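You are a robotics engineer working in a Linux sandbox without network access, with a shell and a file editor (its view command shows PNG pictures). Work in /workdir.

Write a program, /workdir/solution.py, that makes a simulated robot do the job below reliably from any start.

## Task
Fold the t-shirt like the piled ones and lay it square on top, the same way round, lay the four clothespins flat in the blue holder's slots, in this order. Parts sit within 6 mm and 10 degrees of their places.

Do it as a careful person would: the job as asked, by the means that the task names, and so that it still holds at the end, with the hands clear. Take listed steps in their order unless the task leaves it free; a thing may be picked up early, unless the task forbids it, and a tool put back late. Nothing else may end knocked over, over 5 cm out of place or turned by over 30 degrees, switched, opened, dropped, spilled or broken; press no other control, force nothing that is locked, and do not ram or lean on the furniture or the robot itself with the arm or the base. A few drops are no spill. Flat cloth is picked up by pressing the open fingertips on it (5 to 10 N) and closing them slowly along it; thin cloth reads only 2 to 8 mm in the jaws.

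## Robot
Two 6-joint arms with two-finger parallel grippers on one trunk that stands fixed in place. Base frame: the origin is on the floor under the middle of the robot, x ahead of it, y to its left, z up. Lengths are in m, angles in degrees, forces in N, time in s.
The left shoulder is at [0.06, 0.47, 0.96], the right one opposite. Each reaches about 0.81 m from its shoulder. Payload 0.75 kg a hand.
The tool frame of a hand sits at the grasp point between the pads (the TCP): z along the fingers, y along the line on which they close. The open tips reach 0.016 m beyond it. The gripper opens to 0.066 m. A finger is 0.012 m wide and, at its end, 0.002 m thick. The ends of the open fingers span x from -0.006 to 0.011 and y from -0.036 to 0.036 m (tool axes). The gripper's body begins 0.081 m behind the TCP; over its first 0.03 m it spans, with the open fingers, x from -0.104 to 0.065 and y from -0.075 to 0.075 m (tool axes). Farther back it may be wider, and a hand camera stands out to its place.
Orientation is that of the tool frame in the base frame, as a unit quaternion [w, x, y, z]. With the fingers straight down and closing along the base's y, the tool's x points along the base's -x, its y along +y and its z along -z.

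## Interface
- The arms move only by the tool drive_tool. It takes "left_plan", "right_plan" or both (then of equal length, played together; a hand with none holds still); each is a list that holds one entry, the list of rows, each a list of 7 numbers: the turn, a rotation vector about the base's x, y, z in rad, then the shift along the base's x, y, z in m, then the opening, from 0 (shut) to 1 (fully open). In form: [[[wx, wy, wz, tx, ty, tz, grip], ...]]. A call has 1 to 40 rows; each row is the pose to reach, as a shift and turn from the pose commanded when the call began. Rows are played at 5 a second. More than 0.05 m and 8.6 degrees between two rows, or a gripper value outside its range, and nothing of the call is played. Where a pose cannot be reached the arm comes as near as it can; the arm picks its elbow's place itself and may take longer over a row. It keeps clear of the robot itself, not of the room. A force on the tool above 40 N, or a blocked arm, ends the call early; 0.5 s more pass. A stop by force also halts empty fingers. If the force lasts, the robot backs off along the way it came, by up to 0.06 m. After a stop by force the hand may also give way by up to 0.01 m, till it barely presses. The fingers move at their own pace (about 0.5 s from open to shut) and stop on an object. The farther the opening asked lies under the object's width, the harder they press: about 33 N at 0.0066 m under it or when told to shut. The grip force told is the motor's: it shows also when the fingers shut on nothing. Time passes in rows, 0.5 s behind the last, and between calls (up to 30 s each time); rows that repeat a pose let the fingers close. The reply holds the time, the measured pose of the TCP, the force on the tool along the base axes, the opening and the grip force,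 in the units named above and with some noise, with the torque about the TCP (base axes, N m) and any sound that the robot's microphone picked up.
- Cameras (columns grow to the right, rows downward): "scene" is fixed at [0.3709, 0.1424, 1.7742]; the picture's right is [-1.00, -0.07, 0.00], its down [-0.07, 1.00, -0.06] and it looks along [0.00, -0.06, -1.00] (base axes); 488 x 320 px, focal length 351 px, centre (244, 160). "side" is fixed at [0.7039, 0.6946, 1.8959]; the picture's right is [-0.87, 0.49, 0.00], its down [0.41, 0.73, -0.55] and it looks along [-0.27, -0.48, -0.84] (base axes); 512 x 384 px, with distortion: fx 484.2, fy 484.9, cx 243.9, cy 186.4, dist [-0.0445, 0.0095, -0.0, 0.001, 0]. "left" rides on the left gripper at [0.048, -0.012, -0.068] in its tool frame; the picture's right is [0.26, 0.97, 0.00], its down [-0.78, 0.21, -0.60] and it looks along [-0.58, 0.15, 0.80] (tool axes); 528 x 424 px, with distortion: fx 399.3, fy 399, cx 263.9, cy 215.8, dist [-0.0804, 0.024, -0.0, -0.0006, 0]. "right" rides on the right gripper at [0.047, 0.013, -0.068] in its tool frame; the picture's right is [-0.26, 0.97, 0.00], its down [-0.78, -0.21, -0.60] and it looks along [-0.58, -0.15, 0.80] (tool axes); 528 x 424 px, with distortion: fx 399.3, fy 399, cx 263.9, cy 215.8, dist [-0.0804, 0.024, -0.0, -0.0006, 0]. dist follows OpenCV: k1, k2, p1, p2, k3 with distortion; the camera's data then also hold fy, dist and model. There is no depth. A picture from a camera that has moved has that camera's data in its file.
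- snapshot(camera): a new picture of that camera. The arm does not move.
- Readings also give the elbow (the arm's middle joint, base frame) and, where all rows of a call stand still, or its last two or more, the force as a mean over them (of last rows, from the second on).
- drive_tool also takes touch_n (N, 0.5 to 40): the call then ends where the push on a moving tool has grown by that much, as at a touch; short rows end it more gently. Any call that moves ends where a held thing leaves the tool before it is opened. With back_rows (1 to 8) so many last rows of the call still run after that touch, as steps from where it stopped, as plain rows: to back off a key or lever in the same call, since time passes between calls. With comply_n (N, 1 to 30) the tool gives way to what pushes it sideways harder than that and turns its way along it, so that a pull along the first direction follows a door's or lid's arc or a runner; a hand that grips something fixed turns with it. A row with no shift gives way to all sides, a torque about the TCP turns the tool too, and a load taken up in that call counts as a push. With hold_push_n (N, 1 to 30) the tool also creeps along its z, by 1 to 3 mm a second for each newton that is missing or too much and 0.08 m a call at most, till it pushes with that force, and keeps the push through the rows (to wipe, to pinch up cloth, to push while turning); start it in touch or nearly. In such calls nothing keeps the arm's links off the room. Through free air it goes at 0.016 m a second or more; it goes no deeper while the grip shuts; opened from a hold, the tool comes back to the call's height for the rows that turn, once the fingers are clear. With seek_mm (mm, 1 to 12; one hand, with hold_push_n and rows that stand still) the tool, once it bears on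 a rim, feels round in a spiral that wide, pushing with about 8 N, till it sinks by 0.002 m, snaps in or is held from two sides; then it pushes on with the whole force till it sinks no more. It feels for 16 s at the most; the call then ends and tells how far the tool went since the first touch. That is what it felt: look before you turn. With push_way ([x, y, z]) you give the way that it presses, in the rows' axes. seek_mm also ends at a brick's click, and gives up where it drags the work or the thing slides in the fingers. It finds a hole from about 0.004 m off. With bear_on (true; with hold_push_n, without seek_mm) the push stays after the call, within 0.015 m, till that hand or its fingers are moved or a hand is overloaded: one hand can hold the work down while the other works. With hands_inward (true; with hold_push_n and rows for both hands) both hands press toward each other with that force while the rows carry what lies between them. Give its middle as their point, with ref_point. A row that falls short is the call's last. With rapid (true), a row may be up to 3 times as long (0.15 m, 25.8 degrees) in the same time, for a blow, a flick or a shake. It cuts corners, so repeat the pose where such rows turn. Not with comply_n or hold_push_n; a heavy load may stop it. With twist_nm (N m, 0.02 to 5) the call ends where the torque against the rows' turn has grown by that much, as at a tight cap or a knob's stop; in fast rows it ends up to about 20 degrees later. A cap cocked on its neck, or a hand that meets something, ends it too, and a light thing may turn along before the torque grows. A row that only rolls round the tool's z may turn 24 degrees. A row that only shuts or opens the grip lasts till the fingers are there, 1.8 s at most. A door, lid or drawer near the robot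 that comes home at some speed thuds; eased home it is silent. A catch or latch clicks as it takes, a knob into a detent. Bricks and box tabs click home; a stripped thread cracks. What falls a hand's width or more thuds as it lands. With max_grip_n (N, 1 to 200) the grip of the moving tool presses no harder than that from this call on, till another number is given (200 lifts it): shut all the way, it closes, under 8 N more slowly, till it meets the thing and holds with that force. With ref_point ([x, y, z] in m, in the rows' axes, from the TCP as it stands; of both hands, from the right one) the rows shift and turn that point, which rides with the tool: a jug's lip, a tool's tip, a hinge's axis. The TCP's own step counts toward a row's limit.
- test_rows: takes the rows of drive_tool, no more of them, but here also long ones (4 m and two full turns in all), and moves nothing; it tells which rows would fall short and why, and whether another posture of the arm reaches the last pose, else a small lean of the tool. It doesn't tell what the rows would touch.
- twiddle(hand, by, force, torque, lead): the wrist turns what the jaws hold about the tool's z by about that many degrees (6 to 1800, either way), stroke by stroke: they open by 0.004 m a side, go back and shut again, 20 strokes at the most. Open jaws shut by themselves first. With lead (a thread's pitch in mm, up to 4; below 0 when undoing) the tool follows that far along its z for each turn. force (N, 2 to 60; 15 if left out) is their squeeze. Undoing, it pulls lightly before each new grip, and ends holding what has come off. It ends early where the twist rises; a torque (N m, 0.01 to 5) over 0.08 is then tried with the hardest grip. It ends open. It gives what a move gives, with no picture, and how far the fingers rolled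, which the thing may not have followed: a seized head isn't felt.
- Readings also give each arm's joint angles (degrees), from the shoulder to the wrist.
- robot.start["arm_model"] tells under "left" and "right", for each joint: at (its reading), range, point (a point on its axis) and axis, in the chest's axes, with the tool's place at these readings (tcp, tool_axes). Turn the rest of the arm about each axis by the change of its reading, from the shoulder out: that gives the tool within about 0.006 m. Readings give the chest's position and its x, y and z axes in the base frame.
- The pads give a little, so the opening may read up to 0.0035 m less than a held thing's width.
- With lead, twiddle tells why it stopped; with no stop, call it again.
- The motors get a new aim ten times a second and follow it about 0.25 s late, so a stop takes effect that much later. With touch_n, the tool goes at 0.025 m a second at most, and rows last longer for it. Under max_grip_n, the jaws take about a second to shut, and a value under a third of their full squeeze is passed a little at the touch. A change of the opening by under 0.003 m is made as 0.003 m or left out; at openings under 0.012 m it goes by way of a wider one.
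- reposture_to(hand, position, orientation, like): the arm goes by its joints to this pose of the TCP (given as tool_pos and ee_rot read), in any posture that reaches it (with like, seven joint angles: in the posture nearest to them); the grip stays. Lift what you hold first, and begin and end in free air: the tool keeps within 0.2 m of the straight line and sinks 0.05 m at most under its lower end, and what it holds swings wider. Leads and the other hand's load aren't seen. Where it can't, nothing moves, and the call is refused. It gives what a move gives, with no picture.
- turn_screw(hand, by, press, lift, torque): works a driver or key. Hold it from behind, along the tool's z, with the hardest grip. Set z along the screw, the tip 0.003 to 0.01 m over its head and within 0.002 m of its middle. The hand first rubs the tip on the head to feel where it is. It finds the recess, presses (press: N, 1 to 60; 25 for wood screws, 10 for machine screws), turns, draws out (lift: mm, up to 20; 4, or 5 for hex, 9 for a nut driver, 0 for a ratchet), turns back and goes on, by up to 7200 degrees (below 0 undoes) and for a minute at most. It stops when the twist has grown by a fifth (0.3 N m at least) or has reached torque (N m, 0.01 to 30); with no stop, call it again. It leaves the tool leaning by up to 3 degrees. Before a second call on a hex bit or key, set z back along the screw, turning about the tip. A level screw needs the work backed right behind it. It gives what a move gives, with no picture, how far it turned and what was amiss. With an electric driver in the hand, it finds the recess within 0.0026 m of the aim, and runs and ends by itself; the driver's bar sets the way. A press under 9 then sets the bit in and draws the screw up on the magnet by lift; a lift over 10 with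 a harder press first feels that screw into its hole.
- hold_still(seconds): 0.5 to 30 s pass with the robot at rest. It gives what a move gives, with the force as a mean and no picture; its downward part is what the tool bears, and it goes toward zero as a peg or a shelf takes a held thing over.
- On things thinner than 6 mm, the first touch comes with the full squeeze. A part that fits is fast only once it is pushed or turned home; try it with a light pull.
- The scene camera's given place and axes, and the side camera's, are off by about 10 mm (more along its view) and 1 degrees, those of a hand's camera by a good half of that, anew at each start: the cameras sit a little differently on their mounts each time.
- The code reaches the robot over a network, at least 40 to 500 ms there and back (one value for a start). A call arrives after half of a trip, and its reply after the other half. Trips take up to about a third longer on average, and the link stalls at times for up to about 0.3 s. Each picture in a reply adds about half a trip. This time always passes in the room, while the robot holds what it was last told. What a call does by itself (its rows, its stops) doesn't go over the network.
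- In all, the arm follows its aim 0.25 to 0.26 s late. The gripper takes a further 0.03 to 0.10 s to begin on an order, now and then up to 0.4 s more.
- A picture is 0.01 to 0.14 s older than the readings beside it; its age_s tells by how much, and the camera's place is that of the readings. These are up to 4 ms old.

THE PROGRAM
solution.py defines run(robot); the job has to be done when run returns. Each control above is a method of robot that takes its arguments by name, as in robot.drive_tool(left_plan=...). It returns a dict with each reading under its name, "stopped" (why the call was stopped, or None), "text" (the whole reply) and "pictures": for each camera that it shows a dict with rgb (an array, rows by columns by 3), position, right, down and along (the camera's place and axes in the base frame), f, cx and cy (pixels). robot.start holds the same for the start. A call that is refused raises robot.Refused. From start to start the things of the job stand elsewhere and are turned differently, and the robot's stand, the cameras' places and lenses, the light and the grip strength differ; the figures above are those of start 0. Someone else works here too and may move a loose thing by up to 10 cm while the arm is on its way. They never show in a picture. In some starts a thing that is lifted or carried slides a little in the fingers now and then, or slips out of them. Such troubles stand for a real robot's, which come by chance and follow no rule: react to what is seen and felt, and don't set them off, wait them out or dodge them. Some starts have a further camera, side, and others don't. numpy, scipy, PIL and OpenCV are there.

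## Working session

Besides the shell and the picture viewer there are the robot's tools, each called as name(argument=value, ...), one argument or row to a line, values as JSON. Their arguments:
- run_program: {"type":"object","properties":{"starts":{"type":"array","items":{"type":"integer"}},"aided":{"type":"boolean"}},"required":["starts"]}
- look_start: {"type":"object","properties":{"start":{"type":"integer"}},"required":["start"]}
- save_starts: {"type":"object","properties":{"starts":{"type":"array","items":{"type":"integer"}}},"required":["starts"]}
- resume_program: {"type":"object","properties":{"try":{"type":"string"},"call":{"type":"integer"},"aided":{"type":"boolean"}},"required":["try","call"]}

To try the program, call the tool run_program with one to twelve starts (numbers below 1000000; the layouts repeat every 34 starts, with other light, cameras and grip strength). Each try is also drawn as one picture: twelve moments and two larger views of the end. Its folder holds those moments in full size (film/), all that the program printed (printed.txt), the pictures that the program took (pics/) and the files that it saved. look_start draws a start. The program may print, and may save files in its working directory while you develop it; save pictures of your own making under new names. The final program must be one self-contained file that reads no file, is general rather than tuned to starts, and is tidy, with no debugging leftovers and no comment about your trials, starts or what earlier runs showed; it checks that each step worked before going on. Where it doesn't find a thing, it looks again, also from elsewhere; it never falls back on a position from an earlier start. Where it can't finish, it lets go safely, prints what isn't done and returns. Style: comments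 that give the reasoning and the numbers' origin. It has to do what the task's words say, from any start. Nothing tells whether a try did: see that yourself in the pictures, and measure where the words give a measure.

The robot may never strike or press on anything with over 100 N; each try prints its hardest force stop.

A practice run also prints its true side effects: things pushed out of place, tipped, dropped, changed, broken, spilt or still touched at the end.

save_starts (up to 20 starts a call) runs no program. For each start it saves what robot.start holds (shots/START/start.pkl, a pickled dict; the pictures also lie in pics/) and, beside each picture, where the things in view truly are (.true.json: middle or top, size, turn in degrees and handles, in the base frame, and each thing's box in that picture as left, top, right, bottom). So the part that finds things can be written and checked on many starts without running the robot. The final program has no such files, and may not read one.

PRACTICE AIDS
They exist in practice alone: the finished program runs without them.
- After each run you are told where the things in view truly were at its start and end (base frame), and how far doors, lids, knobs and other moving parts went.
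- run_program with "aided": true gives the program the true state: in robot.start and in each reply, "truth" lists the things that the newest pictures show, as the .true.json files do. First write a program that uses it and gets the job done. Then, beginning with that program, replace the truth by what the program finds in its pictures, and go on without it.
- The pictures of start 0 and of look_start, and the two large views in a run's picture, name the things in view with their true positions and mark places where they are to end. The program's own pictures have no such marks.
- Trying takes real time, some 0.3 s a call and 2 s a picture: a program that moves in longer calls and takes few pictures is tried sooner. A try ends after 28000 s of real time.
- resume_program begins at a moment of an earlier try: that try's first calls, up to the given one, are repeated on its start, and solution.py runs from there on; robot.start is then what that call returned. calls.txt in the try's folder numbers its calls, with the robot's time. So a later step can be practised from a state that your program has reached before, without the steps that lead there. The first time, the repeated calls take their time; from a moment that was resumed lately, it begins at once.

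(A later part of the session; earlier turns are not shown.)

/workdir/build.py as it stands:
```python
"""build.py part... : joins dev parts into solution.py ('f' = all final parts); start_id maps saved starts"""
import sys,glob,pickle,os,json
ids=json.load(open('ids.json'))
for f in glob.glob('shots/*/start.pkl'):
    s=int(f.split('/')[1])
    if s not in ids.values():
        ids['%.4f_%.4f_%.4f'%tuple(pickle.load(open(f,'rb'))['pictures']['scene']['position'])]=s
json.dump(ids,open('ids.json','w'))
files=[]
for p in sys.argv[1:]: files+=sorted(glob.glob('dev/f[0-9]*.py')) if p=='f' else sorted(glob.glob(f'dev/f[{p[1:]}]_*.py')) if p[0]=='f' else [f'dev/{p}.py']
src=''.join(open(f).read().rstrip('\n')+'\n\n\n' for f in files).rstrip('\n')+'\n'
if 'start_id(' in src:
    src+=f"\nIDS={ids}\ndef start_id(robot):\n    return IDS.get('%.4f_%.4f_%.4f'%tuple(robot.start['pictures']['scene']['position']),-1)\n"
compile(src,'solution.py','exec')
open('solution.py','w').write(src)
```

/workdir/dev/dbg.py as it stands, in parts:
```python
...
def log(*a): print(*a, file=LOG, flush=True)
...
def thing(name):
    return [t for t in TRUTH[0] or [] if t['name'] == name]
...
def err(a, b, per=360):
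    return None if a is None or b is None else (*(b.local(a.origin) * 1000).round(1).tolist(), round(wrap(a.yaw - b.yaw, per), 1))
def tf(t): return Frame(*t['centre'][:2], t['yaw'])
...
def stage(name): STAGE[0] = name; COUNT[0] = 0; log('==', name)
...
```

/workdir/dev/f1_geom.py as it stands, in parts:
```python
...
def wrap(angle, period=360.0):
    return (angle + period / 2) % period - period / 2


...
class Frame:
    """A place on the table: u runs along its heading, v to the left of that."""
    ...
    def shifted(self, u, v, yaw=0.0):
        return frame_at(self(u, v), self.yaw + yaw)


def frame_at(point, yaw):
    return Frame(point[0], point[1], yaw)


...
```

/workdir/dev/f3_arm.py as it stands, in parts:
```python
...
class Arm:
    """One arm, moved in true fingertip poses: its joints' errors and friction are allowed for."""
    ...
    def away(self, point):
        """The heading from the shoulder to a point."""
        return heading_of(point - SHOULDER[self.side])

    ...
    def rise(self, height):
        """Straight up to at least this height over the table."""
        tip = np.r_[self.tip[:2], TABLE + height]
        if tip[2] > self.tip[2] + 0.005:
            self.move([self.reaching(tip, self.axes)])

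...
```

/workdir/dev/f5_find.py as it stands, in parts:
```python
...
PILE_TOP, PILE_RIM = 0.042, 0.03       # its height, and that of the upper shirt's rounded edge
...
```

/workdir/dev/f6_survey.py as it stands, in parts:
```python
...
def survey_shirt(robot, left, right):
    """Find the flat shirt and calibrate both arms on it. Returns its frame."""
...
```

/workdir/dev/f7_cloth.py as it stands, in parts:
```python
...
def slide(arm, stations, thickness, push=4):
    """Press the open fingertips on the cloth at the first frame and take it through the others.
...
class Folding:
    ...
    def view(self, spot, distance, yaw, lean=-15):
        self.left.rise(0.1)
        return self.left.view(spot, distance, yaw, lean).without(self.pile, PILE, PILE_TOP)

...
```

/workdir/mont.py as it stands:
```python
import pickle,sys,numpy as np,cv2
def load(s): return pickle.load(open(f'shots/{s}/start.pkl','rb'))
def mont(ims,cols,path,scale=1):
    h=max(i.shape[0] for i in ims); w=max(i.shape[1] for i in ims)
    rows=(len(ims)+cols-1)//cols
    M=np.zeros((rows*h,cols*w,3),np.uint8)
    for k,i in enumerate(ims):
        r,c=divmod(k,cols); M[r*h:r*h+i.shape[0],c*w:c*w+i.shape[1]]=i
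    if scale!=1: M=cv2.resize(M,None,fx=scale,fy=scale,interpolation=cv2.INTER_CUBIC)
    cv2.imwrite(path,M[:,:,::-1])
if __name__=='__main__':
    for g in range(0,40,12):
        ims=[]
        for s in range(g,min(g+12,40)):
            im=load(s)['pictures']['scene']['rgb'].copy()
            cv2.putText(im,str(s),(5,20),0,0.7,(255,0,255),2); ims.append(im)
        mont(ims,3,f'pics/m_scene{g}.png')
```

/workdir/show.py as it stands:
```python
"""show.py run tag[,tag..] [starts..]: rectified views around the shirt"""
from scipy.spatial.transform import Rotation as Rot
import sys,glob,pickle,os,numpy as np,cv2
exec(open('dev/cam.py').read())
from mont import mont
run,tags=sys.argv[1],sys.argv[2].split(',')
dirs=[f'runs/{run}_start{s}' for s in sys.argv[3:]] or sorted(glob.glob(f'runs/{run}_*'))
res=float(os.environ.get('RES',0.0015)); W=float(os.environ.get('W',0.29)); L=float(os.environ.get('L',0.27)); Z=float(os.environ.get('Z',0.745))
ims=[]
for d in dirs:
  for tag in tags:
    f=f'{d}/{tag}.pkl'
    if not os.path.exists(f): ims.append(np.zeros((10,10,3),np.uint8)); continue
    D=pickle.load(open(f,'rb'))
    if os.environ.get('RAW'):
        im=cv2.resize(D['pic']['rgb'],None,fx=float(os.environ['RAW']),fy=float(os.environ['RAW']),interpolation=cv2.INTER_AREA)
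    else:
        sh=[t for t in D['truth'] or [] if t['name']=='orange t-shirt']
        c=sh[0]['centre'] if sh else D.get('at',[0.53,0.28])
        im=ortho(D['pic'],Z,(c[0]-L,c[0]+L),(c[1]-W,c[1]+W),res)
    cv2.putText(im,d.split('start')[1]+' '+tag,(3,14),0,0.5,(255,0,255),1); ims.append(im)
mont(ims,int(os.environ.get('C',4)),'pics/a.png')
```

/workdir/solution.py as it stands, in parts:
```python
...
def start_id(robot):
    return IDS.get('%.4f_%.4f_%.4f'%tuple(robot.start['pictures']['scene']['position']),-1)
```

run_program(
  starts=[2,3,4,7,8,9,14,18,19,24,25,30],
  aided=true,
)

```text
start 2: the program ran to its end; ended at 407 s after 225 calls; force stops 0; side effects: none; picture: runs/022_start2/film.png
truly, at the start (base frame, m): orange t-shirt middle [0.568, 0.251, 0.742], its own corners (two of the hem, then the upper outer ends) [[0.337, 0.084, 0.742], [0.337, 0.417, 0.742], [0.683, 0.503, 0.743], [0.683, -0.002, 0.743]], the middle of its top edge [0.771, 0.251, 0.742], 100% lying open; blue holder middle [0.438, -0.229, 0.746], turned 90.0 degrees; clothespin middle [0.355, -0.104, 0.748], turned 86.0 degrees; clothespin middle [0.433, 0.002, 0.748], turned 1.0 degrees; clothespin middle [0.422, -0.072, 0.748], turned 112.0 degrees; clothespin middle [0.49, -0.103, 0.748], turned -110.0 degrees; folded orange t-shirt middle [0.66, -0.131, 0.771], turned -93.0 degrees; folded orange t-shirt middle [0.67, -0.131, 0.75], turned -95.0 degrees
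truly, at the end (base frame, m): orange t-shirt middle [0.65, -0.052, 0.782], its own corners (two of the hem, then the upper outer ends) [[0.733, 0.048, 0.742], [0.622, -0.05, 0.768], [0.686, -0.096, 0.783], [0.6, -0.033, 0.773]], the middle of its top edge [0.761, -0.12, 0.783], 29% lying open; blue holder middle [0.438, -0.229, 0.746], turned 90.0 degrees; clothespin middle [0.355, -0.104, 0.748], turned 86.0 degrees; clothespin middle [0.346, -0.026, 0.748], turned 0.0 degrees; clothespin middle [0.422, -0.072, 0.748], turned 112.0 degrees; clothespin middle [0.547, -0.279, 0.748], turned -179.0 degrees; folded orange t-shirt middle [0.682, -0.145, 0.771], turned -82.0 degrees; folded orange t-shirt middle [0.684, -0.135, 0.75], turned -89.0 degrees

start 3: the program ran to its end; ended at 368 s after 178 calls; force stops 0; side effects: none; picture: runs/022_start3/film.png
truly, at the start (base frame, m): orange t-shirt middle [0.529, 0.22, 0.742], its own corners (two of the hem, then the upper outer ends) [[0.301, 0.049, 0.742], [0.294, 0.382, 0.742], [0.639, 0.475, 0.743], [0.649, -0.03, 0.743]], the middle of its top edge [0.732, 0.224, 0.742], 100% lying open; blue holder middle [0.382, -0.278, 0.746], turned -179.0 degrees; clothespin middle [0.299, -0.152, 0.748], turned 86.0 degrees; clothespin middle [0.26, -0.214, 0.748], turned 98.0 degrees; clothespin middle [0.332, -0.046, 0.748], turned -66.0 degrees; clothespin middle [0.418, -0.129, 0.748], turned 59.0 degrees; folded orange t-shirt middle [0.617, -0.207, 0.771], turned -73.0 degrees; folded orange t-shirt middle [0.627, -0.196, 0.75], turned -76.0 degrees
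truly, at the end (base frame, m): orange t-shirt middle [0.537, -0.157, 0.773], its own corners (two of the hem, then the upper outer ends) [[0.444, -0.007, 0.747], [0.56, -0.104, 0.745], [0.597, -0.195, 0.782], [0.487, -0.156, 0.759]], the middle of its top edge [0.69, -0.166, 0.783], 37% lying open; blue holder middle [0.382, -0.278, 0.746], turned -179.0 degrees; clothespin middle [0.299, -0.152, 0.748], turned 86.0 degrees; clothespin middle [0.26, -0.214, 0.748], turned 98.0 degrees; clothespin middle [0.332, -0.046, 0.748], turned -66.0 degrees; clothespin middle [0.268, -0.072, 0.748], turned -1.0 degrees; mustard pot middle [0.347, 0.579, 0.757], turned 90.0 degrees; pepper pot middle [0.307, 0.634, 0.768], turned 90.0 degrees; folded orange t-shirt middle [0.636, -0.212, 0.771], turned -70.0 degrees; salt pot middle [0.382, 0.634, 0.768], turned 90.0 degrees; folded orange t-shirt middle [0.638, -0.201, 0.75], turned -74.0 degrees; egg spoon middle [0.345, 0.685, 0.748], turned -88.0 degrees; egg spoon middle [0.345, 0.734, 0.748], turned -92.0 degrees

start 4: the program ran to its end; ended at 446 s after 228 calls; force stops 0; side effects: none; picture: runs/022_start4/film.png
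truly, at the start (base frame, m): orange t-shirt middle [0.58, 0.223, 0.742], its own corners (two of the hem, then the upper outer ends) [[0.338, 0.072, 0.742], [0.36, 0.404, 0.742], [0.711, 0.467, 0.743], [0.678, -0.037, 0.743]], the middle of its top edge [0.782, 0.209, 0.742], 100% lying open; blue holder middle [0.375, -0.303, 0.746], turned -95.0 degrees; clothespin middle [0.343, -0.095, 0.748], turned 103.0 degrees; clothespin middle [0.403, -0.045, 0.748], turned -66.0 degrees; clothespin middle [0.42, -0.161, 0.748], turned -99.0 degrees; clothespin middle [0.466, -0.215, 0.748], turned -87.0 degrees; folded orange t-shirt middle [0.614, -0.224, 0.771], turned -90.0 degrees; folded orange t-shirt middle [0.624, -0.221, 0.75], turned -92.0 degrees
truly, at the end (base frame, m): orange t-shirt middle [0.618, -0.213, 0.785], its own corners (two of the hem, then the upper outer ends) [[0.775, -0.187, 0.787], [0.694, -0.288, 0.795], [0.596, -0.232, 0.826], [0.642, -0.208, 0.795]], the middle of its top edge [0.594, -0.293, 0.805], 33% lying open; blue holder middle [0.375, -0.303, 0.746], turned -95.0 degrees; clothespin middle [0.343, -0.095, 0.748], turned 103.0 degrees; clothespin middle [0.328, -0.162, 0.748], turned -180.0 degrees; clothespin middle [0.328, -0.202, 0.748], turned 179.0 degrees; clothespin middle [0.481, -0.36, 0.748], turned -180.0 degrees; mustard pot middle [0.397, 0.579, 0.757], turned 90.0 degrees; pepper pot middle [0.357, 0.634, 0.768], turned 90.0 degrees; salt pot middle [0.432, 0.634, 0.768], turned 90.0 degrees; folded orange t-shirt middle [0.674, -0.289, 0.771], turned -86.0 degrees; folded orange t-shirt middle [0.664, -0.259, 0.75], turned -89.0 degrees; egg spoon middle [0.395, 0.685, 0.748], turned -88.0 degrees; egg spoon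 middle [0.395, 0.734, 0.748], turned -92.0 degrees; egg cup middle [0.359, 0.797, 0.758], turned 90.0 degrees; egg cup middle [0.431, 0.797, 0.758], turned 90.0 degrees

start 7: the program ran to its end; ended at 393 s after 186 calls; force stops 0; side effects: none; picture: runs/022_start7/film.png
truly, at the start (base frame, m): orange t-shirt middle [0.591, 0.224, 0.742], its own corners (two of the hem, then the upper outer ends) [[0.344, 0.081, 0.742], [0.377, 0.413, 0.742], [0.73, 0.464, 0.743], [0.681, -0.038, 0.743]], the middle of its top edge [0.793, 0.205, 0.742], 100% lying open; blue holder middle [0.397, -0.291, 0.746], turned -90.0 degrees; clothespin middle [0.339, -0.139, 0.748], turned -91.0 degrees; clothespin middle [0.411, -0.025, 0.748], turned -121.0 degrees; clothespin middle [0.502, -0.282, 0.748], turned -96.0 degrees; clothespin middle [0.492, -0.131, 0.748], turned -128.0 degrees; folded orange t-shirt middle [0.732, -0.201, 0.771], turned -84.0 degrees
truly, at the end (base frame, m): orange t-shirt middle [0.693, -0.113, 0.779], its own corners (two of the hem, then the upper outer ends) [[0.677, 0.066, 0.767], [0.646, -0.043, 0.814], [0.742, -0.154, 0.803], [0.712, -0.152, 0.762]], the middle of its top edge [0.73, -0.24, 0.797], 23% lying open; blue holder middle [0.397, -0.291, 0.746], turned -90.0 degrees; clothespin middle [0.339, -0.139, 0.748], turned -91.0 degrees; clothespin middle [0.411, -0.025, 0.748], turned -121.0 degrees; clothespin middle [0.502, -0.282, 0.748], turned -96.0 degrees; clothespin middle [0.398, -0.143, 0.748], turned -90.0 degrees; mustard pot middle [0.397, 0.579, 0.757], turned 90.0 degrees; pepper pot middle [0.357, 0.634, 0.768], turned 90.0 degrees; folded orange t-shirt middle [0.789, -0.232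, 0.771], turned -85.0 degrees; salt pot middle [0.432, 0.634, 0.768], turned 90.0 degrees; folded orange t-shirt middle [0.783, -0.214, 0.75], turned -84.0 degrees; egg spoon middle [0.395, 0.685, 0.748], turned -88.0 degrees; egg spoon middle [0.395, 0.734, 0.748], turned -92.0 degrees; egg cup middle [0.359, 0.797, 0.758], turned 90.0 degrees; egg cup middle [0.431, 0.797, 0.758], turned 90.0 degrees

start 8: the program ran to its end; ended at 380 s after 180 calls; force stops 0; side effects: none; picture: runs/022_start8/film.png
truly, at the start (base frame, m): orange t-shirt middle [0.529, 0.226, 0.742], its own corners (two of the hem, then the upper outer ends) [[0.289, 0.071, 0.742], [0.306, 0.404, 0.742], [0.656, 0.472, 0.743], [0.631, -0.032, 0.743]], the middle of its top edge [0.732, 0.216, 0.742], 100% lying open; blue holder middle [0.374, -0.328, 0.746], turned 3.0 degrees; clothespin middle [0.285, -0.097, 0.748], turned -122.0 degrees; clothespin middle [0.346, -0.082, 0.748], turned -99.0 degrees; clothespin middle [0.37, -0.189, 0.748], turned 106.0 degrees; clothespin middle [0.428, -0.154, 0.748], turned -96.0 degrees; folded orange t-shirt middle [0.666, -0.239, 0.771], turned -80.0 degrees; folded orange t-shirt middle [0.677, -0.228, 0.75], turned -83.0 degrees
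truly, at the end (base frame, m): orange t-shirt middle [0.599, -0.188, 0.773], its own corners (two of the hem, then the upper outer ends) [[0.64, -0.076, 0.742], [0.507, -0.092, 0.779], [0.691, -0.189, 0.791], [0.593, -0.216, 0.765]], the middle of its top edge [0.705, -0.234, 0.783], 27% lying open; blue holder middle [0.374, -0.328, 0.746], turned 3.0 degrees; clothespin middle [0.285, -0.097, 0.748], turned -122.0 degrees; clothespin middle [0.346, -0.082, 0.748], turned -99.0 degrees; clothespin middle [0.37, -0.189, 0.748], turned 106.0 degrees; clothespin middle [0.316, -0.177, 0.748], turned -90.0 degrees; mustard pot middle [0.347, 0.579, 0.757], turned 90.0 degrees; pepper pot middle [0.307, 0.634, 0.768], turned 90.0 degrees; salt pot middle [0.382, 0.634, 0.768], turned 90.0 degrees; folded orange t-shirt middle [0.739, -0.261, 0.771], turned -69.0 degrees; folded orange t-shirt middle [0.724, -0.25, 0.75], turned -73.0 degrees; egg spoon middle [0.344, 0.686, 0.748], turned -88.0 degrees; egg spoon middle [0.344, 0.734, 0.748], turned -92.0 degrees

start 9: the program ran to its end; ended at 374 s after 189 calls; force stops 0; side effects: none; picture: runs/022_start9/film.png
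truly, at the start (base frame, m): orange t-shirt middle [0.452, 0.281, 0.742], its own corners (two of the hem, then the upper outer ends) [[0.214, 0.124, 0.742], [0.228, 0.457, 0.742], [0.577, 0.528, 0.743], [0.556, 0.024, 0.743]], the middle of its top edge [0.655, 0.273, 0.742], 100% lying open; blue holder middle [0.286, -0.257, 0.746], turned -179.0 degrees; clothespin middle [0.271, 0.03, 0.748], turned 84.0 degrees; clothespin middle [0.253, -0.106, 0.748], turned -101.0 degrees; clothespin middle [0.33, -0.106, 0.748], turned 127.0 degrees; clothespin middle [0.439, 0.002, 0.748], turned 161.0 degrees; folded orange t-shirt middle [0.508, -0.198, 0.771], turned -87.0 degrees; folded orange t-shirt middle [0.519, -0.192, 0.75], turned -89.0 degrees
truly, at the end (base frame, m): orange t-shirt middle [0.481, -0.162, 0.799], its own corners (two of the hem, then the upper outer ends) [[0.572, -0.092, 0.773], [0.504, -0.173, 0.787], [0.505, -0.196, 0.793], [0.477, -0.171, 0.814]], the middle of its top edge [0.571, -0.166, 0.783], 25% lying open; blue holder middle [0.286, -0.257, 0.746], turned -179.0 degrees; clothespin middle [0.265, -0.02, 0.748], turned 0.0 degrees; clothespin middle [0.253, -0.106, 0.748], turned -101.0 degrees; clothespin middle [0.297, -0.113, 0.748], turned 91.0 degrees; clothespin middle [0.439, 0.002, 0.748], turned 161.0 degrees; folded orange t-shirt middle [0.51, -0.199, 0.771], turned -88.0 degrees; folded orange t-shirt middle [0.52, -0.193, 0.75], turned -90.0 degrees

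start 14: the program ran to its end; ended at 361 s after 198 calls; force stops 0; side effects: none; picture: runs/022_start14/film.png
truly, at the start (base frame, m): orange t-shirt middle [0.564, 0.273, 0.742], its own corners (two of the hem, then the upper outer ends) [[0.327, 0.114, 0.742], [0.338, 0.447, 0.742], [0.687, 0.522, 0.743], [0.671, 0.017, 0.743]], the middle of its top edge [0.767, 0.267, 0.742], 100% lying open; blue holder middle [0.413, -0.245, 0.746], turned -123.0 degrees; clothespin middle [0.351, -0.078, 0.748], turned 95.0 degrees; clothespin middle [0.399, -0.089, 0.748], turned -82.0 degrees; clothespin middle [0.445, -0.081, 0.748], turned 91.0 degrees; clothespin middle [0.537, 0.023, 0.748], turned -107.0 degrees; folded orange t-shirt middle [0.653, -0.185, 0.771], turned -95.0 degrees
truly, at the end (base frame, m): orange t-shirt middle [0.58, -0.157, 0.77], its own corners (two of the hem, then the upper outer ends) [[0.648, -0.071, 0.743], [0.529, -0.169, 0.804], [0.588, -0.241, 0.797], [0.617, -0.176, 0.819]], the middle of its top edge [0.623, -0.26, 0.777], 23% lying open; blue holder middle [0.413, -0.245, 0.746], turned -123.0 degrees; clothespin middle [0.351, -0.078, 0.748], turned 95.0 degrees; clothespin middle [0.399, -0.089, 0.748], turned -82.0 degrees; clothespin middle [0.494, -0.317, 0.748], turned 1.0 degrees; clothespin middle [0.348, -0.17, 0.748], turned -90.0 degrees; mustard pot middle [0.397, 0.629, 0.757], turned 90.0 degrees; folded orange t-shirt middle [0.737, -0.224, 0.771], turned -82.0 degrees; folded orange t-shirt middle [0.721, -0.209, 0.75], turned -87.0 degrees; pepper pot middle [0.357, 0.684, 0.768], turned 90.0 degrees; salt pot middle [0.432, 0.684, 0.768], turned 90.0 degrees

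start 18: the program ran to its end; ended at 436 s after 242 calls; force stops 0; side effects: none; picture: runs/022_start18/film.png
truly, at the start (base frame, m): orange t-shirt middle [0.47, 0.326, 0.742], its own corners (two of the hem, then the upper outer ends) [[0.23, 0.172, 0.742], [0.248, 0.505, 0.742], [0.599, 0.571, 0.743], [0.571, 0.068, 0.743]], the middle of its top edge [0.672, 0.315, 0.742], 100% lying open; blue holder middle [0.283, -0.195, 0.746], turned -92.0 degrees; clothespin middle [0.401, -0.199, 0.748], turned -113.0 degrees; clothespin middle [0.281, 0.02, 0.748], turned -68.0 degrees; clothespin middle [0.348, -0.021, 0.748], turned 95.0 degrees; clothespin middle [0.399, 0.018, 0.748], turned -74.0 degrees; folded orange t-shirt middle [0.584, -0.099, 0.771], turned -115.0 degrees; folded orange t-shirt middle [0.593, -0.094, 0.75], turned -117.0 degrees
truly, at the end (base frame, m): orange t-shirt middle [0.512, -0.02, 0.767], its own corners (two of the hem, then the upper outer ends) [[0.73, -0.079, 0.773], [0.628, -0.2, 0.787], [0.453, 0.098, 0.746], [0.396, 0.006, 0.754]], the middle of its top edge [0.372, 0.097, 0.742], 49% lying open; blue holder middle [0.283, -0.195, 0.746], turned -92.0 degrees; clothespin middle [0.401, -0.199, 0.748], turned -113.0 degrees; clothespin middle [0.281, -0.07, 0.748], turned -90.0 degrees; clothespin middle [0.332, -0.025, 0.748], turned 116.0 degrees; clothespin middle [0.316, -0.072, 0.748], turned -92.0 degrees; folded orange t-shirt middle [0.587, -0.105, 0.771], turned -117.0 degrees; folded orange t-shirt middle [0.594, -0.097, 0.75], turned -118.0 degrees

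start 19: the program ran to its end; ended at 351 s after 198 calls; force stops 0; side effects: none; picture: runs/022_start19/film.png
truly, at the start (base frame, m): orange t-shirt middle [0.6, 0.253, 0.742], its own corners (two of the hem, then the upper outer ends) [[0.363, 0.094, 0.742], [0.374, 0.427, 0.742], [0.723, 0.501, 0.743], [0.707, -0.003, 0.743]], the middle of its top edge [0.803, 0.246, 0.742], 100% lying open; blue holder middle [0.422, -0.239, 0.746], turned 174.0 degrees; clothespin middle [0.353, -0.036, 0.748], turned 86.0 degrees; clothespin middle [0.393, -0.117, 0.748], turned -94.0 degrees; clothespin middle [0.451, -0.062, 0.748], turned 96.0 degrees; clothespin middle [0.524, 0.023, 0.748], turned -106.0 degrees; folded orange t-shirt middle [0.689, -0.172, 0.771], turned -67.0 degrees
truly, at the end (base frame, m): orange t-shirt middle [0.658, -0.094, 0.784], its own corners (two of the hem, then the upper outer ends) [[0.672, 0.011, 0.746], [0.64, -0.093, 0.764], [0.714, -0.118, 0.788], [0.622, -0.11, 0.774]], the middle of its top edge [0.776, -0.122, 0.783], 26% lying open; blue holder middle [0.422, -0.239, 0.746], turned 174.0 degrees; clothespin middle [0.353, -0.036, 0.748], turned 86.0 degrees; clothespin middle [0.393, -0.117, 0.748], turned -94.0 degrees; clothespin middle [0.42, -0.036, 0.748], turned 0.0 degrees; clothespin middle [0.51, -0.008, 0.748], turned -174.0 degrees; folded orange t-shirt middle [0.704, -0.174, 0.771], turned -70.0 degrees; folded orange t-shirt middle [0.704, -0.166, 0.75], turned -70.0 degrees

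start 24: the program ran to its end; ended at 352 s after 187 calls; force stops 0; side effects: none; picture: runs/022_start24/film.png
truly, at the start (base frame, m): orange t-shirt middle [0.503, 0.28, 0.742], its own corners (two of the hem, then the upper outer ends) [[0.286, 0.094, 0.742], [0.258, 0.426, 0.742], [0.596, 0.541, 0.743], [0.639, 0.038, 0.743]], the middle of its top edge [0.705, 0.297, 0.742], 100% lying open; blue holder middle [0.308, -0.233, 0.746], turned 22.0 degrees; clothespin middle [0.234, -0.026, 0.748], turned 75.0 degrees; clothespin middle [0.293, -0.071, 0.748], turned -89.0 degrees; clothespin middle [0.37, -0.014, 0.748], turned 102.0 degrees; clothespin middle [0.503, -0.037, 0.748], turned 16.0 degrees; folded orange t-shirt middle [0.527, -0.201, 0.771], turned -86.0 degrees; folded orange t-shirt middle [0.54, -0.195, 0.75], turned -88.0 degrees
truly, at the end (base frame, m): orange t-shirt middle [0.473, -0.165, 0.792], its own corners (two of the hem, then the upper outer ends) [[0.568, -0.104, 0.769], [0.395, -0.081, 0.796], [0.482, -0.233, 0.817], [0.494, -0.162, 0.837]], the middle of its top edge [0.519, -0.272, 0.797], 23% lying open; blue holder middle [0.308, -0.233, 0.746], turned 22.0 degrees; clothespin middle [0.234, -0.026, 0.748], turned 75.0 degrees; clothespin middle [0.293, -0.071, 0.748], turned -89.0 degrees; clothespin middle [0.356, -0.034, 0.748], turned 1.0 degrees; clothespin middle [0.503, -0.037, 0.748], turned 16.0 degrees; folded orange t-shirt middle [0.542, -0.202, 0.771], turned -89.0 degrees; folded orange t-shirt middle [0.547, -0.196, 0.75], turned -90.0 degrees; mustard pot middle [0.297, 0.629, 0.757], turned 90.0 degrees

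start 25: the program ran to its end; ended at 460 s after 205 calls; force stops 0; side effects: none; picture: runs/022_start25/film.png
truly, at the start (base frame, m): orange t-shirt middle [0.518, 0.201, 0.742], its own corners (two of the hem, then the upper outer ends) [[0.287, 0.034, 0.742], [0.286, 0.367, 0.742], [0.633, 0.453, 0.743], [0.633, -0.052, 0.743]], the middle of its top edge [0.721, 0.201, 0.742], 100% lying open; blue holder middle [0.36, -0.295, 0.746], turned -93.0 degrees; clothespin middle [0.31, -0.116, 0.748], turned 73.0 degrees; clothespin middle [0.357, -0.111, 0.748], turned -92.0 degrees; clothespin middle [0.467, -0.176, 0.748], turned 113.0 degrees; clothespin middle [0.398, -0.019, 0.748], turned -155.0 degrees; folded orange t-shirt middle [0.655, -0.235, 0.771], turned -89.0 degrees; folded orange t-shirt middle [0.665, -0.231, 0.75], turned -92.0 degrees
truly, at the end (base frame, m): orange t-shirt middle [0.589, -0.147, 0.771], its own corners (two of the hem, then the upper outer ends) [[0.743, -0.245, 0.795], [0.675, -0.227, 0.808], [0.508, -0.052, 0.751], [0.486, -0.124, 0.758]], the middle of its top edge [0.424, -0.07, 0.749], 45% lying open; blue holder middle [0.36, -0.295, 0.746], turned -93.0 degrees; clothespin middle [0.31, -0.116, 0.748], turned 73.0 degrees; clothespin middle [0.357, -0.112, 0.748], turned -92.0 degrees; clothespin middle [0.467, -0.177, 0.748], turned 113.0 degrees; clothespin middle [0.397, -0.054, 0.748], turned -166.0 degrees; mustard pot middle [0.347, 0.579, 0.757], turned 90.0 degrees; folded orange t-shirt middle [0.655, -0.235, 0.771], turned -89.0 degrees; pepper pot middle [0.307, 0.634, 0.768], turned 90.0 degrees; salt pot middle [0.382, 0.634, 0.768], turned 90.0 degrees; egg spoon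 middle [0.344, 0.686, 0.748], turned -88.0 degrees

start 30: the program ran to its end; ended at 231 s after 138 calls; force stops 0; side effects: none; picture: runs/022_start30/film.png
truly, at the start (base frame, m): orange t-shirt middle [0.497, 0.295, 0.742], its own corners (two of the hem, then the upper outer ends) [[0.271, 0.121, 0.742], [0.26, 0.454, 0.742], [0.603, 0.552, 0.743], [0.621, 0.047, 0.743]], the middle of its top edge [0.7, 0.303, 0.742], 100% lying open; blue holder middle [0.283, -0.248, 0.746], turned 13.0 degrees; clothespin middle [0.373, -0.021, 0.748], turned 61.0 degrees; clothespin middle [0.281, -0.11, 0.748], turned -83.0 degrees; clothespin middle [0.265, -0.026, 0.748], turned 180.0 degrees; clothespin middle [0.377, -0.097, 0.748], turned 11.0 degrees; folded orange t-shirt middle [0.59, -0.137, 0.771], turned -105.0 degrees; folded orange t-shirt middle [0.599, -0.137, 0.75], turned -108.0 degrees
truly, at the end (base frame, m): orange t-shirt middle [0.355, 0.162, 0.755], its own corners (two of the hem, then the upper outer ends) [[0.227, 0.213, 0.763], [0.299, 0.212, 0.752], [0.473, 0.124, 0.748], [0.438, 0.224, 0.759]], the middle of its top edge [0.514, 0.191, 0.742], 35% lying open; blue holder middle [0.283, -0.248, 0.746], turned 13.0 degrees; clothespin middle [0.373, -0.021, 0.748], turned 61.0 degrees; clothespin middle [0.281, -0.11, 0.748], turned -83.0 degrees; clothespin middle [0.265, -0.026, 0.748], turned 180.0 degrees; clothespin middle [0.325, -0.11, 0.748], turned 92.0 degrees
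the hem slipped out of the fingers
```

```bash
cd /workdir; C=6 RES=0.0019 W=0.2 L=0.19 python3 show.py 022 T0,T1,laid 2 3 4 7 8 9 14 18 19 24 25 30; for s in 2 3 4 7 8 9 14 18 19 24 25 30; do echo "-- $s"; sed -n '/== H/,$p' runs/022_start$s/log.txt | grep -E '>> (top|down)|SHORT|fit.*\[2|False' | cut -c1-150; done
```

```text
-- 2
pinch False t=255.6 r tip=[-3.4 -4.4 20.1] z=[ 0.38  0.54 -0.75] q=[ 68.  70.  35. -15.  38.  11.] F=[-2.5 -5.1  1.6] gap=0.0 
   SHORT right 0.025 [0.358 0.194 0.749]  ['rightan: row 1 (row 1: joint 2 at its end (1 is at the shoulder); short by 0.022 m and 1.0 degrees)']
pinch False t=267.0 r tip=[ 1.6 -3.5 21.9] z=[ 0.37  0.54 -0.76] q=[ 67.  71.  34. -13.  39.  10.] F=[-0.5 -0.8  0.6] gap=0.0008 
>> top [(-24, -13, 264), (-3, 73, 262), (161, 0, 24), (165, 66, 17), (225, 22, 2)] 0.3 288
>> down [(246, -48, 20), (205, 60, 10), (163, 1, 20), (164, 67, 9), (224, 24, 2)] 0.27 52
   SHORT right 0.025 [ 0.32 -0.49  1.02]  []
  fit cloth (-0.7, 12.4, np.float64(-7.1)) [208. 199.] 0.42 [0.425 0.194] -13.0
  fit cloth (0.9, 0.8, np.float64(11.3)) [210. 200.] 0.48 [0.457 0.154] 213.3
  fit cloth (2.1, 2.2, np.float64(-4.0)) [210. 202.] 0.44 [0.457 0.153] 198.0
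   SHORT left 0.025 [0.32 0.49 1.02]  []
-- 3
>> top [(5, -56, 263), (8, 65, 255), (176, -56, 6), (164, 58, 19), (239, -3, 2)] 0.29 284
>> down [(206, -58, 30), (208, 51, 10), (177, -58, 5), (155, 55, 9), (235, 0, 2)] 0.24 49
   SHORT right 0.029 [ 0.32 -0.49  1.02]  []
  fit cloth (9.2, -0.3, np.float64(1.7)) [215. 182.] 0.49 [0.436 0.15 ] 5.8
  fit cloth (-0.5, 0.9, np.float64(-6.5)) [223. 183.] 0.61 [0.432 0.155] 195.5
   SHORT left 0.022 [0.32 0.49 1.02]  []
-- 4
>> top [(-1, -49, 278), (28, 71, 243), (174, -31, 14), (152, 49, 18), (222, 20, 2)] 0.31 287
>> down [(201, -57, 44), (198, 79, 5), (175, -32, 13), (147, 47, 13), (219, 23, 2)] 0.27 53
   SHORT right 0.028 [ 0.32 -0.49  1.02]  []
  fit cloth (-2.3, 4.6, np.float64(9.7)) [218. 203.] 0.44 [0.433 0.156] 13.8
   SHORT left 0.025 [0.462 0.148 0.82 ]  []
  fit cloth (10.4, 7.1, np.float64(7.4)) [223. 210.] 0.52 [0.455 0.145] 209.4
   SHORT right 0.049 [0.443 0.023 0.806]  ['rightan: row 1 (row 1: joint 6 at its end (1 is at the shoulder); short by 0.03 m and 1.0 degrees)']
   SHORT left 0.022 [0.32 0.49 1.02]  []
-- 7
>> top [(3, -31, 276), (-2, 62, 259), (167, -40, 14), (152, 56, 15), (227, -2, 2)] 0.3 286
>> down [(215, -35, 47), (208, 58, 15), (167, -41, 11), (150, 55, 9), (225, -1, 2)] 0.25 47
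   SHORT right 0.027 [ 0.32 -0.49  1.02]  []
  fit cloth (13.0, -1.9, np.float64(2.0)) [230. 189.] 0.52 [0.44  0.151] 9.1
   SHORT left 0.026 [0.465 0.148 0.82 ]  []
  fit cloth (-8.4, -0.6, np.float64(-16.9)) [232. 193.] 0.55 [0.472 0.159] 185.1
   SHORT left 0.024 [0.472 0.152 0.82 ]  []
  fit cloth (-3.0, 3.3, np.float64(5.3)) [234. 194.] 0.6 [0.469 0.154] 207.3
   SHORT left 0.021 [0.32 0.49 1.02]  []
-- 8
>> top [(6, -45, 268), (-2, 72, 268), (158, -6, 22), (143, 67, 19), (222, 29, 2)] 0.28 291
>> down [(207, -59, 39), (206, 70, 14), (158, -6, 20), (139, 65, 15), (220, 31, 2)] 0.25 55
   SHORT right 0.026 [ 0.32 -0.49  1.02]  []
  fit cloth (6.8, 18.4, np.float64(-3.7)) [219. 185.] 0.54 [0.435 0.209] -15.2
  fit cloth (-1.3, 1.6, np.float64(-2.0)) [231. 197.] 0.56 [0.433 0.155] 200.0
   SHORT left 0.023 [0.32 0.49 1.02]  []
-- 9
>> top [(4, -44, 268), (-1, 69, 260), (164, -35, 13), (159, 63, 16), (231, 4, 2)] 0.29 285
>> down [(205, -52, 34), (204, 63, 10), (166, -37, 10), (154, 61, 11), (229, 7, 2)] 0.25 47
   SHORT right 0.026 [ 0.32 -0.49  1.02]  []
  fit cloth (6.9, 1.0, np.float64(3.4)) [217. 184.] 0.53 [0.431 0.154] 5.5
  fit cloth (-13.4, -4.3, np.float64(1.4)) [219. 187.] 0.6 [0.442 0.165] 203.4
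   SHORT left 0.023 [0.32 0.49 1.02]  []
-- 14
>> top [(4, -32, 272), (0, 71, 259), (161, -34, 12), (153, 65, 18), (226, 15, 2)] 0.3 282
>> down [(207, -35, 44), (209, 67, 17), (162, -35, 10), (149, 64, 9), (224, 17, 2)] 0.24 51
   SHORT right 0.024 [ 0.32 -0.49  1.02]  []
  fit cloth (8.6, 5.9, np.float64(2.6)) [222. 185.] 0.48 [0.434 0.16 ] 4.4
  fit cloth (-2.9, 3.4, np.float64(1.7)) [226. 190.] 0.58 [0.453 0.153] 203.7
   SHORT left 0.025 [0.32 0.49 1.02]  []
-- 18
>> top [(-5, -96, 253), (-3, 88, 262), (158, -43, 7), (156, 65, 17), (223, 6, 2)] 0.3 284
>> down [(234, -98, 21), (206, 79, 20), (159, -44, 5), (153, 63, 10), (221, 7, 1)] 0.24 47
   SHORT right 0.025 [ 0.32 -0.49  1.02]  []
  fit cloth (25.4, 6.9, np.float64(-0.8)) [228. 185.] 0.5 [0.449 0.163] 0.6
   SHORT left 0.021 [0.432 0.15  0.82 ]  []
  fit cloth (-13.5, -4.7, np.float64(-24.7)) [243. 192.] 0.51 [0.442 0.165] 177.3
  fit cloth (-2.7, 2.8, np.float64(4.7)) [244. 188.] 0.55 [0.435 0.154] 206.7
   SHORT left 0.022 [0.32 0.49 1.02]  []
-- 19
>> top [(8, -47, 269), (2, 67, 262), (170, -40, 6), (158, 65, 18), (231, 16, 2)] 0.29 287
>> down [(210, -51, 35), (209, 63, 14), (171, -40, 5), (156, 64, 16), (228, 18, 2)] 0.24 52
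   SHORT right 0.025 [ 0.32 -0.49  1.02]  []
  fit cloth (5.4, 11.3, np.float64(0.9)) [213. 183.] 0.53 [0.431 0.167] 2.5
   SHORT left 0.02 [0.483 0.151 0.82 ]  []
  fit cloth (4.8, -0.0, np.float64(6.3)) [218. 187.] 0.61 [0.477 0.154] 208.3
   SHORT right 0.029 [0.459 0.024 0.803]  ['rightan: row 2 (row 2: joint 6 at its end (1 is at the shoulder); short by 0.029 m and 3.0 degrees)']
   SHORT left 0.022 [0.32 0.49 1.02]  []
-- 24
>> top [(2, -31, 271), (-2, 69, 264), (164, -19, 17), (160, 76, 17), (229, 21, 2)] 0.29 285
>> down [(204, -38, 40), (205, 64, 18), (165, -21, 13), (155, 74, 9), (228, 25, 2)] 0.24 53
   SHORT right 0.026 [ 0.32 -0.49  1.02]  []
  fit cloth (13.3, 14.7, np.float64(3.9)) [225. 183.] 0.51 [0.439 0.165] 6.4
  fit cloth (-4.2, -0.0, np.float64(-23.1)) [228. 187.] 0.52 [0.435 0.157] 178.9
  fit cloth (0.1, 5.1, np.float64(1.7)) [230. 186.] 0.56 [0.433 0.151] 203.7
   SHORT left 0.021 [0.32 0.49 1.02]  []
-- 25
>> top [(12, -4, 288), (-1, 63, 270), (165, -38, 14), (165, 33, 10), (225, 18, 2)] 0.28 289
>> down [(201, -7, 61), (205, 62, 17), (168, -40, 11), (154, 28, 9), (216, 25, 1)] 0.23 61
   SHORT right 0.026 [ 0.32 -0.49  1.02]  []
  fit cloth (16.0, 10.9, np.float64(8.7)) [232. 179.] 0.5 [0.44  0.162] 12.4
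  fit cloth (-6.9, -3.7, np.float64(-25.9)) [240. 184.] 0.51 [0.436 0.162] 176.1
  fit cloth (0.1, -2.6, np.float64(-3.4)) [243. 181.] 0.56 [0.43  0.158] 198.6
   SHORT left 0.023 [0.32 0.49 1.02]  []
-- 30
>> top [(7, -60, 260), (26, 41, 229), (201, -52, 7), (186, 53, 18), (254, 5, 2)] 0.33 277
   SHORT right 0.024 [ 0.32 -0.49  1.02]  []
```

View /workdir/pics/a.png

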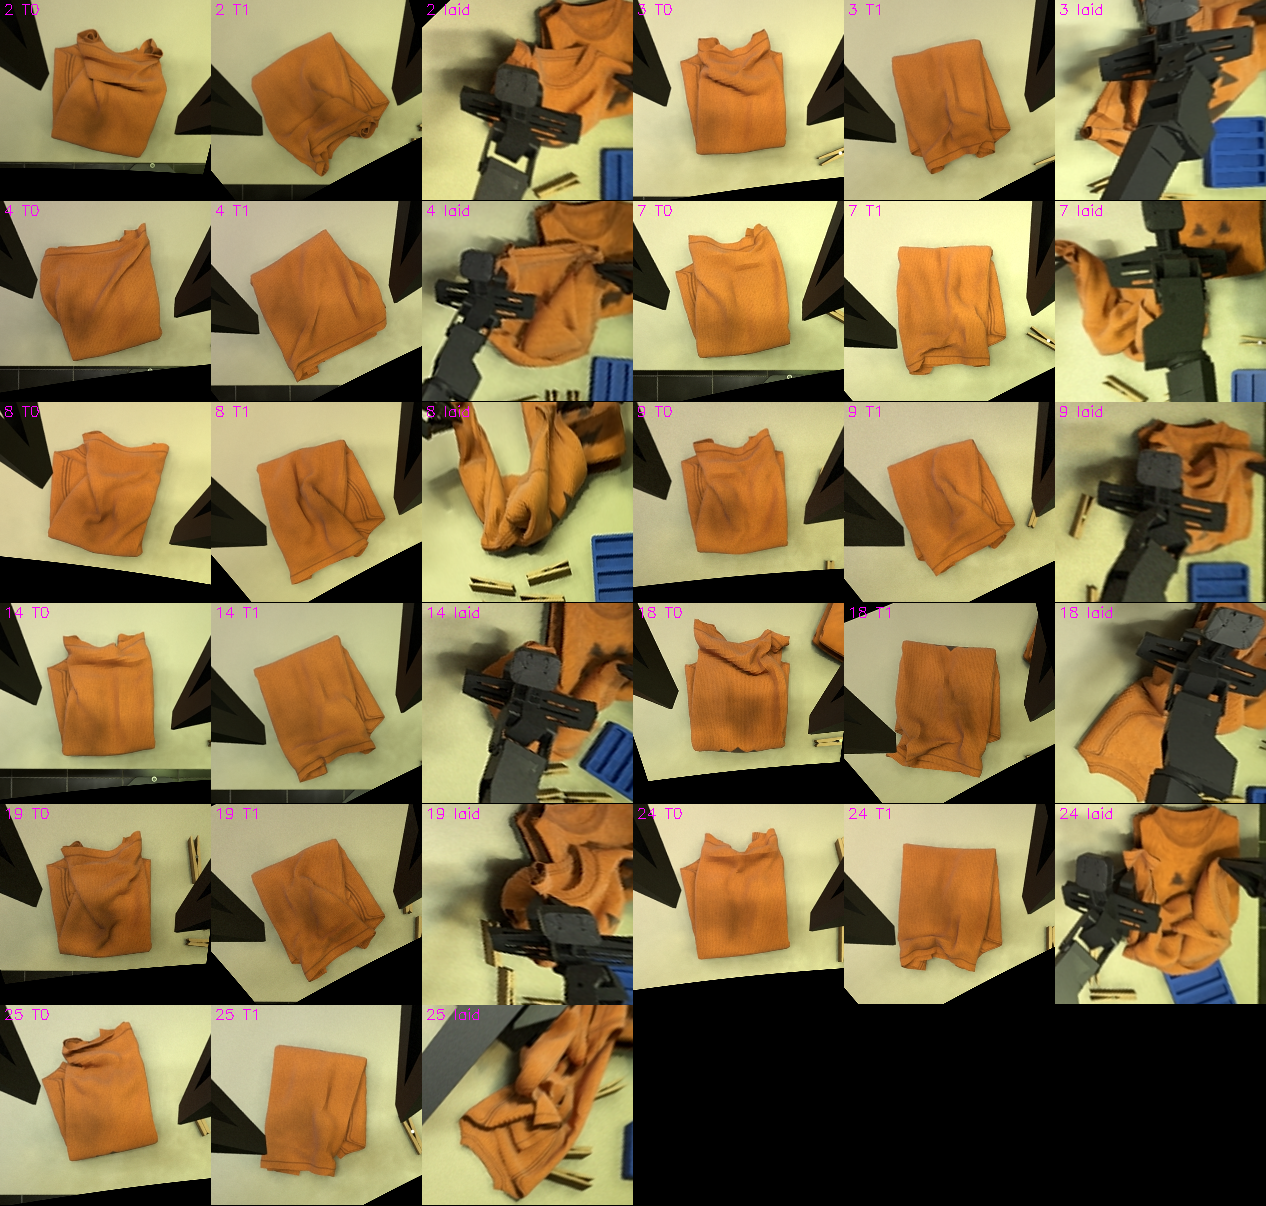

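```bash
cd /workdir; RAW=0.5 C=5 python3 show.py 022 E0 2 3 9 19 7 8 14 24 4; cp pics/a.png pics/b.png; RAW=0.6 C=4 python3 show.py 018 y0,y1,y2,y3,y4,e1,e2,end 3; python3 - <<'E'
import cv2,numpy as np
a,b=cv2.imread('/workdir/pics/b.png'),cv2.imread('/workdir/pics/a.png'); w=max(a.shape[1],b.shape[1])
p=lambda x:np.pad(x,((0,0),(0,w-x.shape[1]),(0,0)))
cv2.imwrite('/workdir/pics/a.png',np.vstack([p(a),p(b)]))
E
```

```text
(no output)
```

View /workdir/pics/a.png

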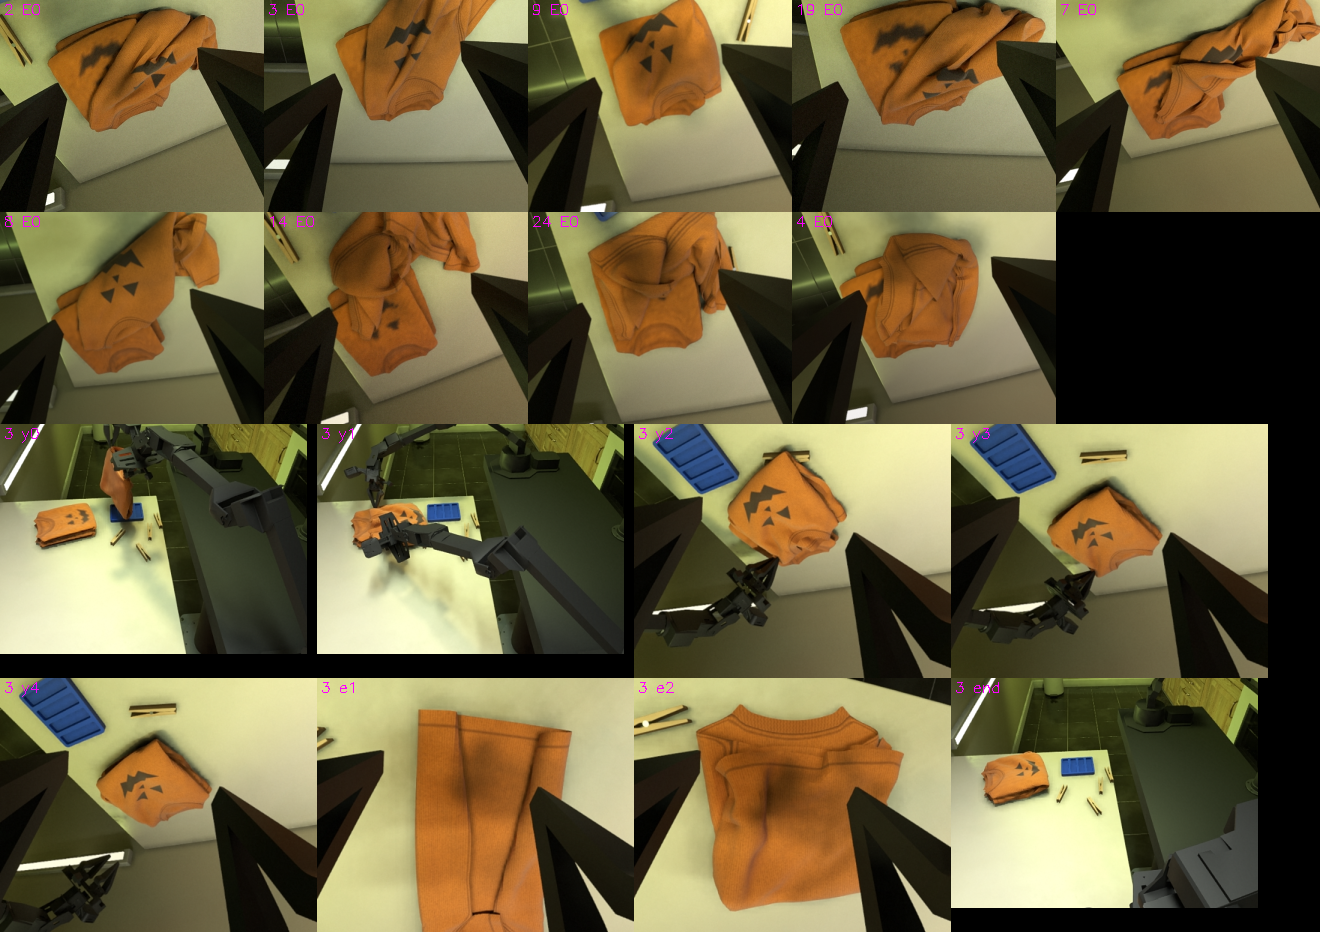

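```bash
cd /workdir
cp -r dev old/dev022
cat > dev/y5.py <<'E'
V = {}
def mark(*a): pass
def piles(R, P, tag):
    R.rise(0.14); R.view(P(-0.04, 0, PILE_TOP), 0.36, 20, -20)
    t = sorted(thing('folded orange t-shirt'), key=lambda t: -t['centre'][2]); f = [tf(x).shifted(0, 0, 90) for x in t]
    log('>>', tag, 'top vs goal', err(f[0], P, 180), 'low vs top', err(f[1], f[0], 180) if len(f) > 1 else None)
    return frame_at(f[0].origin, P.yaw + wrap(f[0].yaw - P.yaw, 180))
@guarded
def run(robot):
    rd = dict(robot.start); L, R = Arm(robot, 'left', rd), Arm(robot, 'right', rd)
    push = {2: 6, 3: 4, 8: 10, 25: 15}[start_id(robot)]
    stage('C'); S = survey_shirt(robot, L, R)
    P = tf(max([t for t in robot.start['truth'] if t['name'] == 'folded orange t-shirt'], key=lambda t: t['centre'][2])).shifted(0, 0, 90); P.yaw = wrap(P.yaw)
    stage('M'); P0 = P = piles(R, P, 'start')
    G = Frame(0.57, -0.2, P.yaw); y = R.away(P.origin)
    slide(R, [frame_at(P.origin, y), frame_at(G.origin, y)], PILE_TOP, push); P = piles(R, G, 'drawn')
    G = frame_at(P.origin, P.yaw - 150)
    slide(R, [frame_at(P.origin, 100), frame_at(P.origin, -50)], PILE_TOP, push); P = piles(R, G, 'turned')
    G = frame_at(P.origin, P.yaw + 150)
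    slide(R, [frame_at(P.origin, -50), frame_at(P.origin, 100)], PILE_TOP, push); P = piles(R, G, 'back')
    slide(R, [frame_at(P.origin, y), frame_at(P0.origin, y + P0.yaw - P.yaw)], PILE_TOP, push); P = piles(R, P0, 'home')
E
python3 build.py f dbg y5
```

```text
(no output)
```

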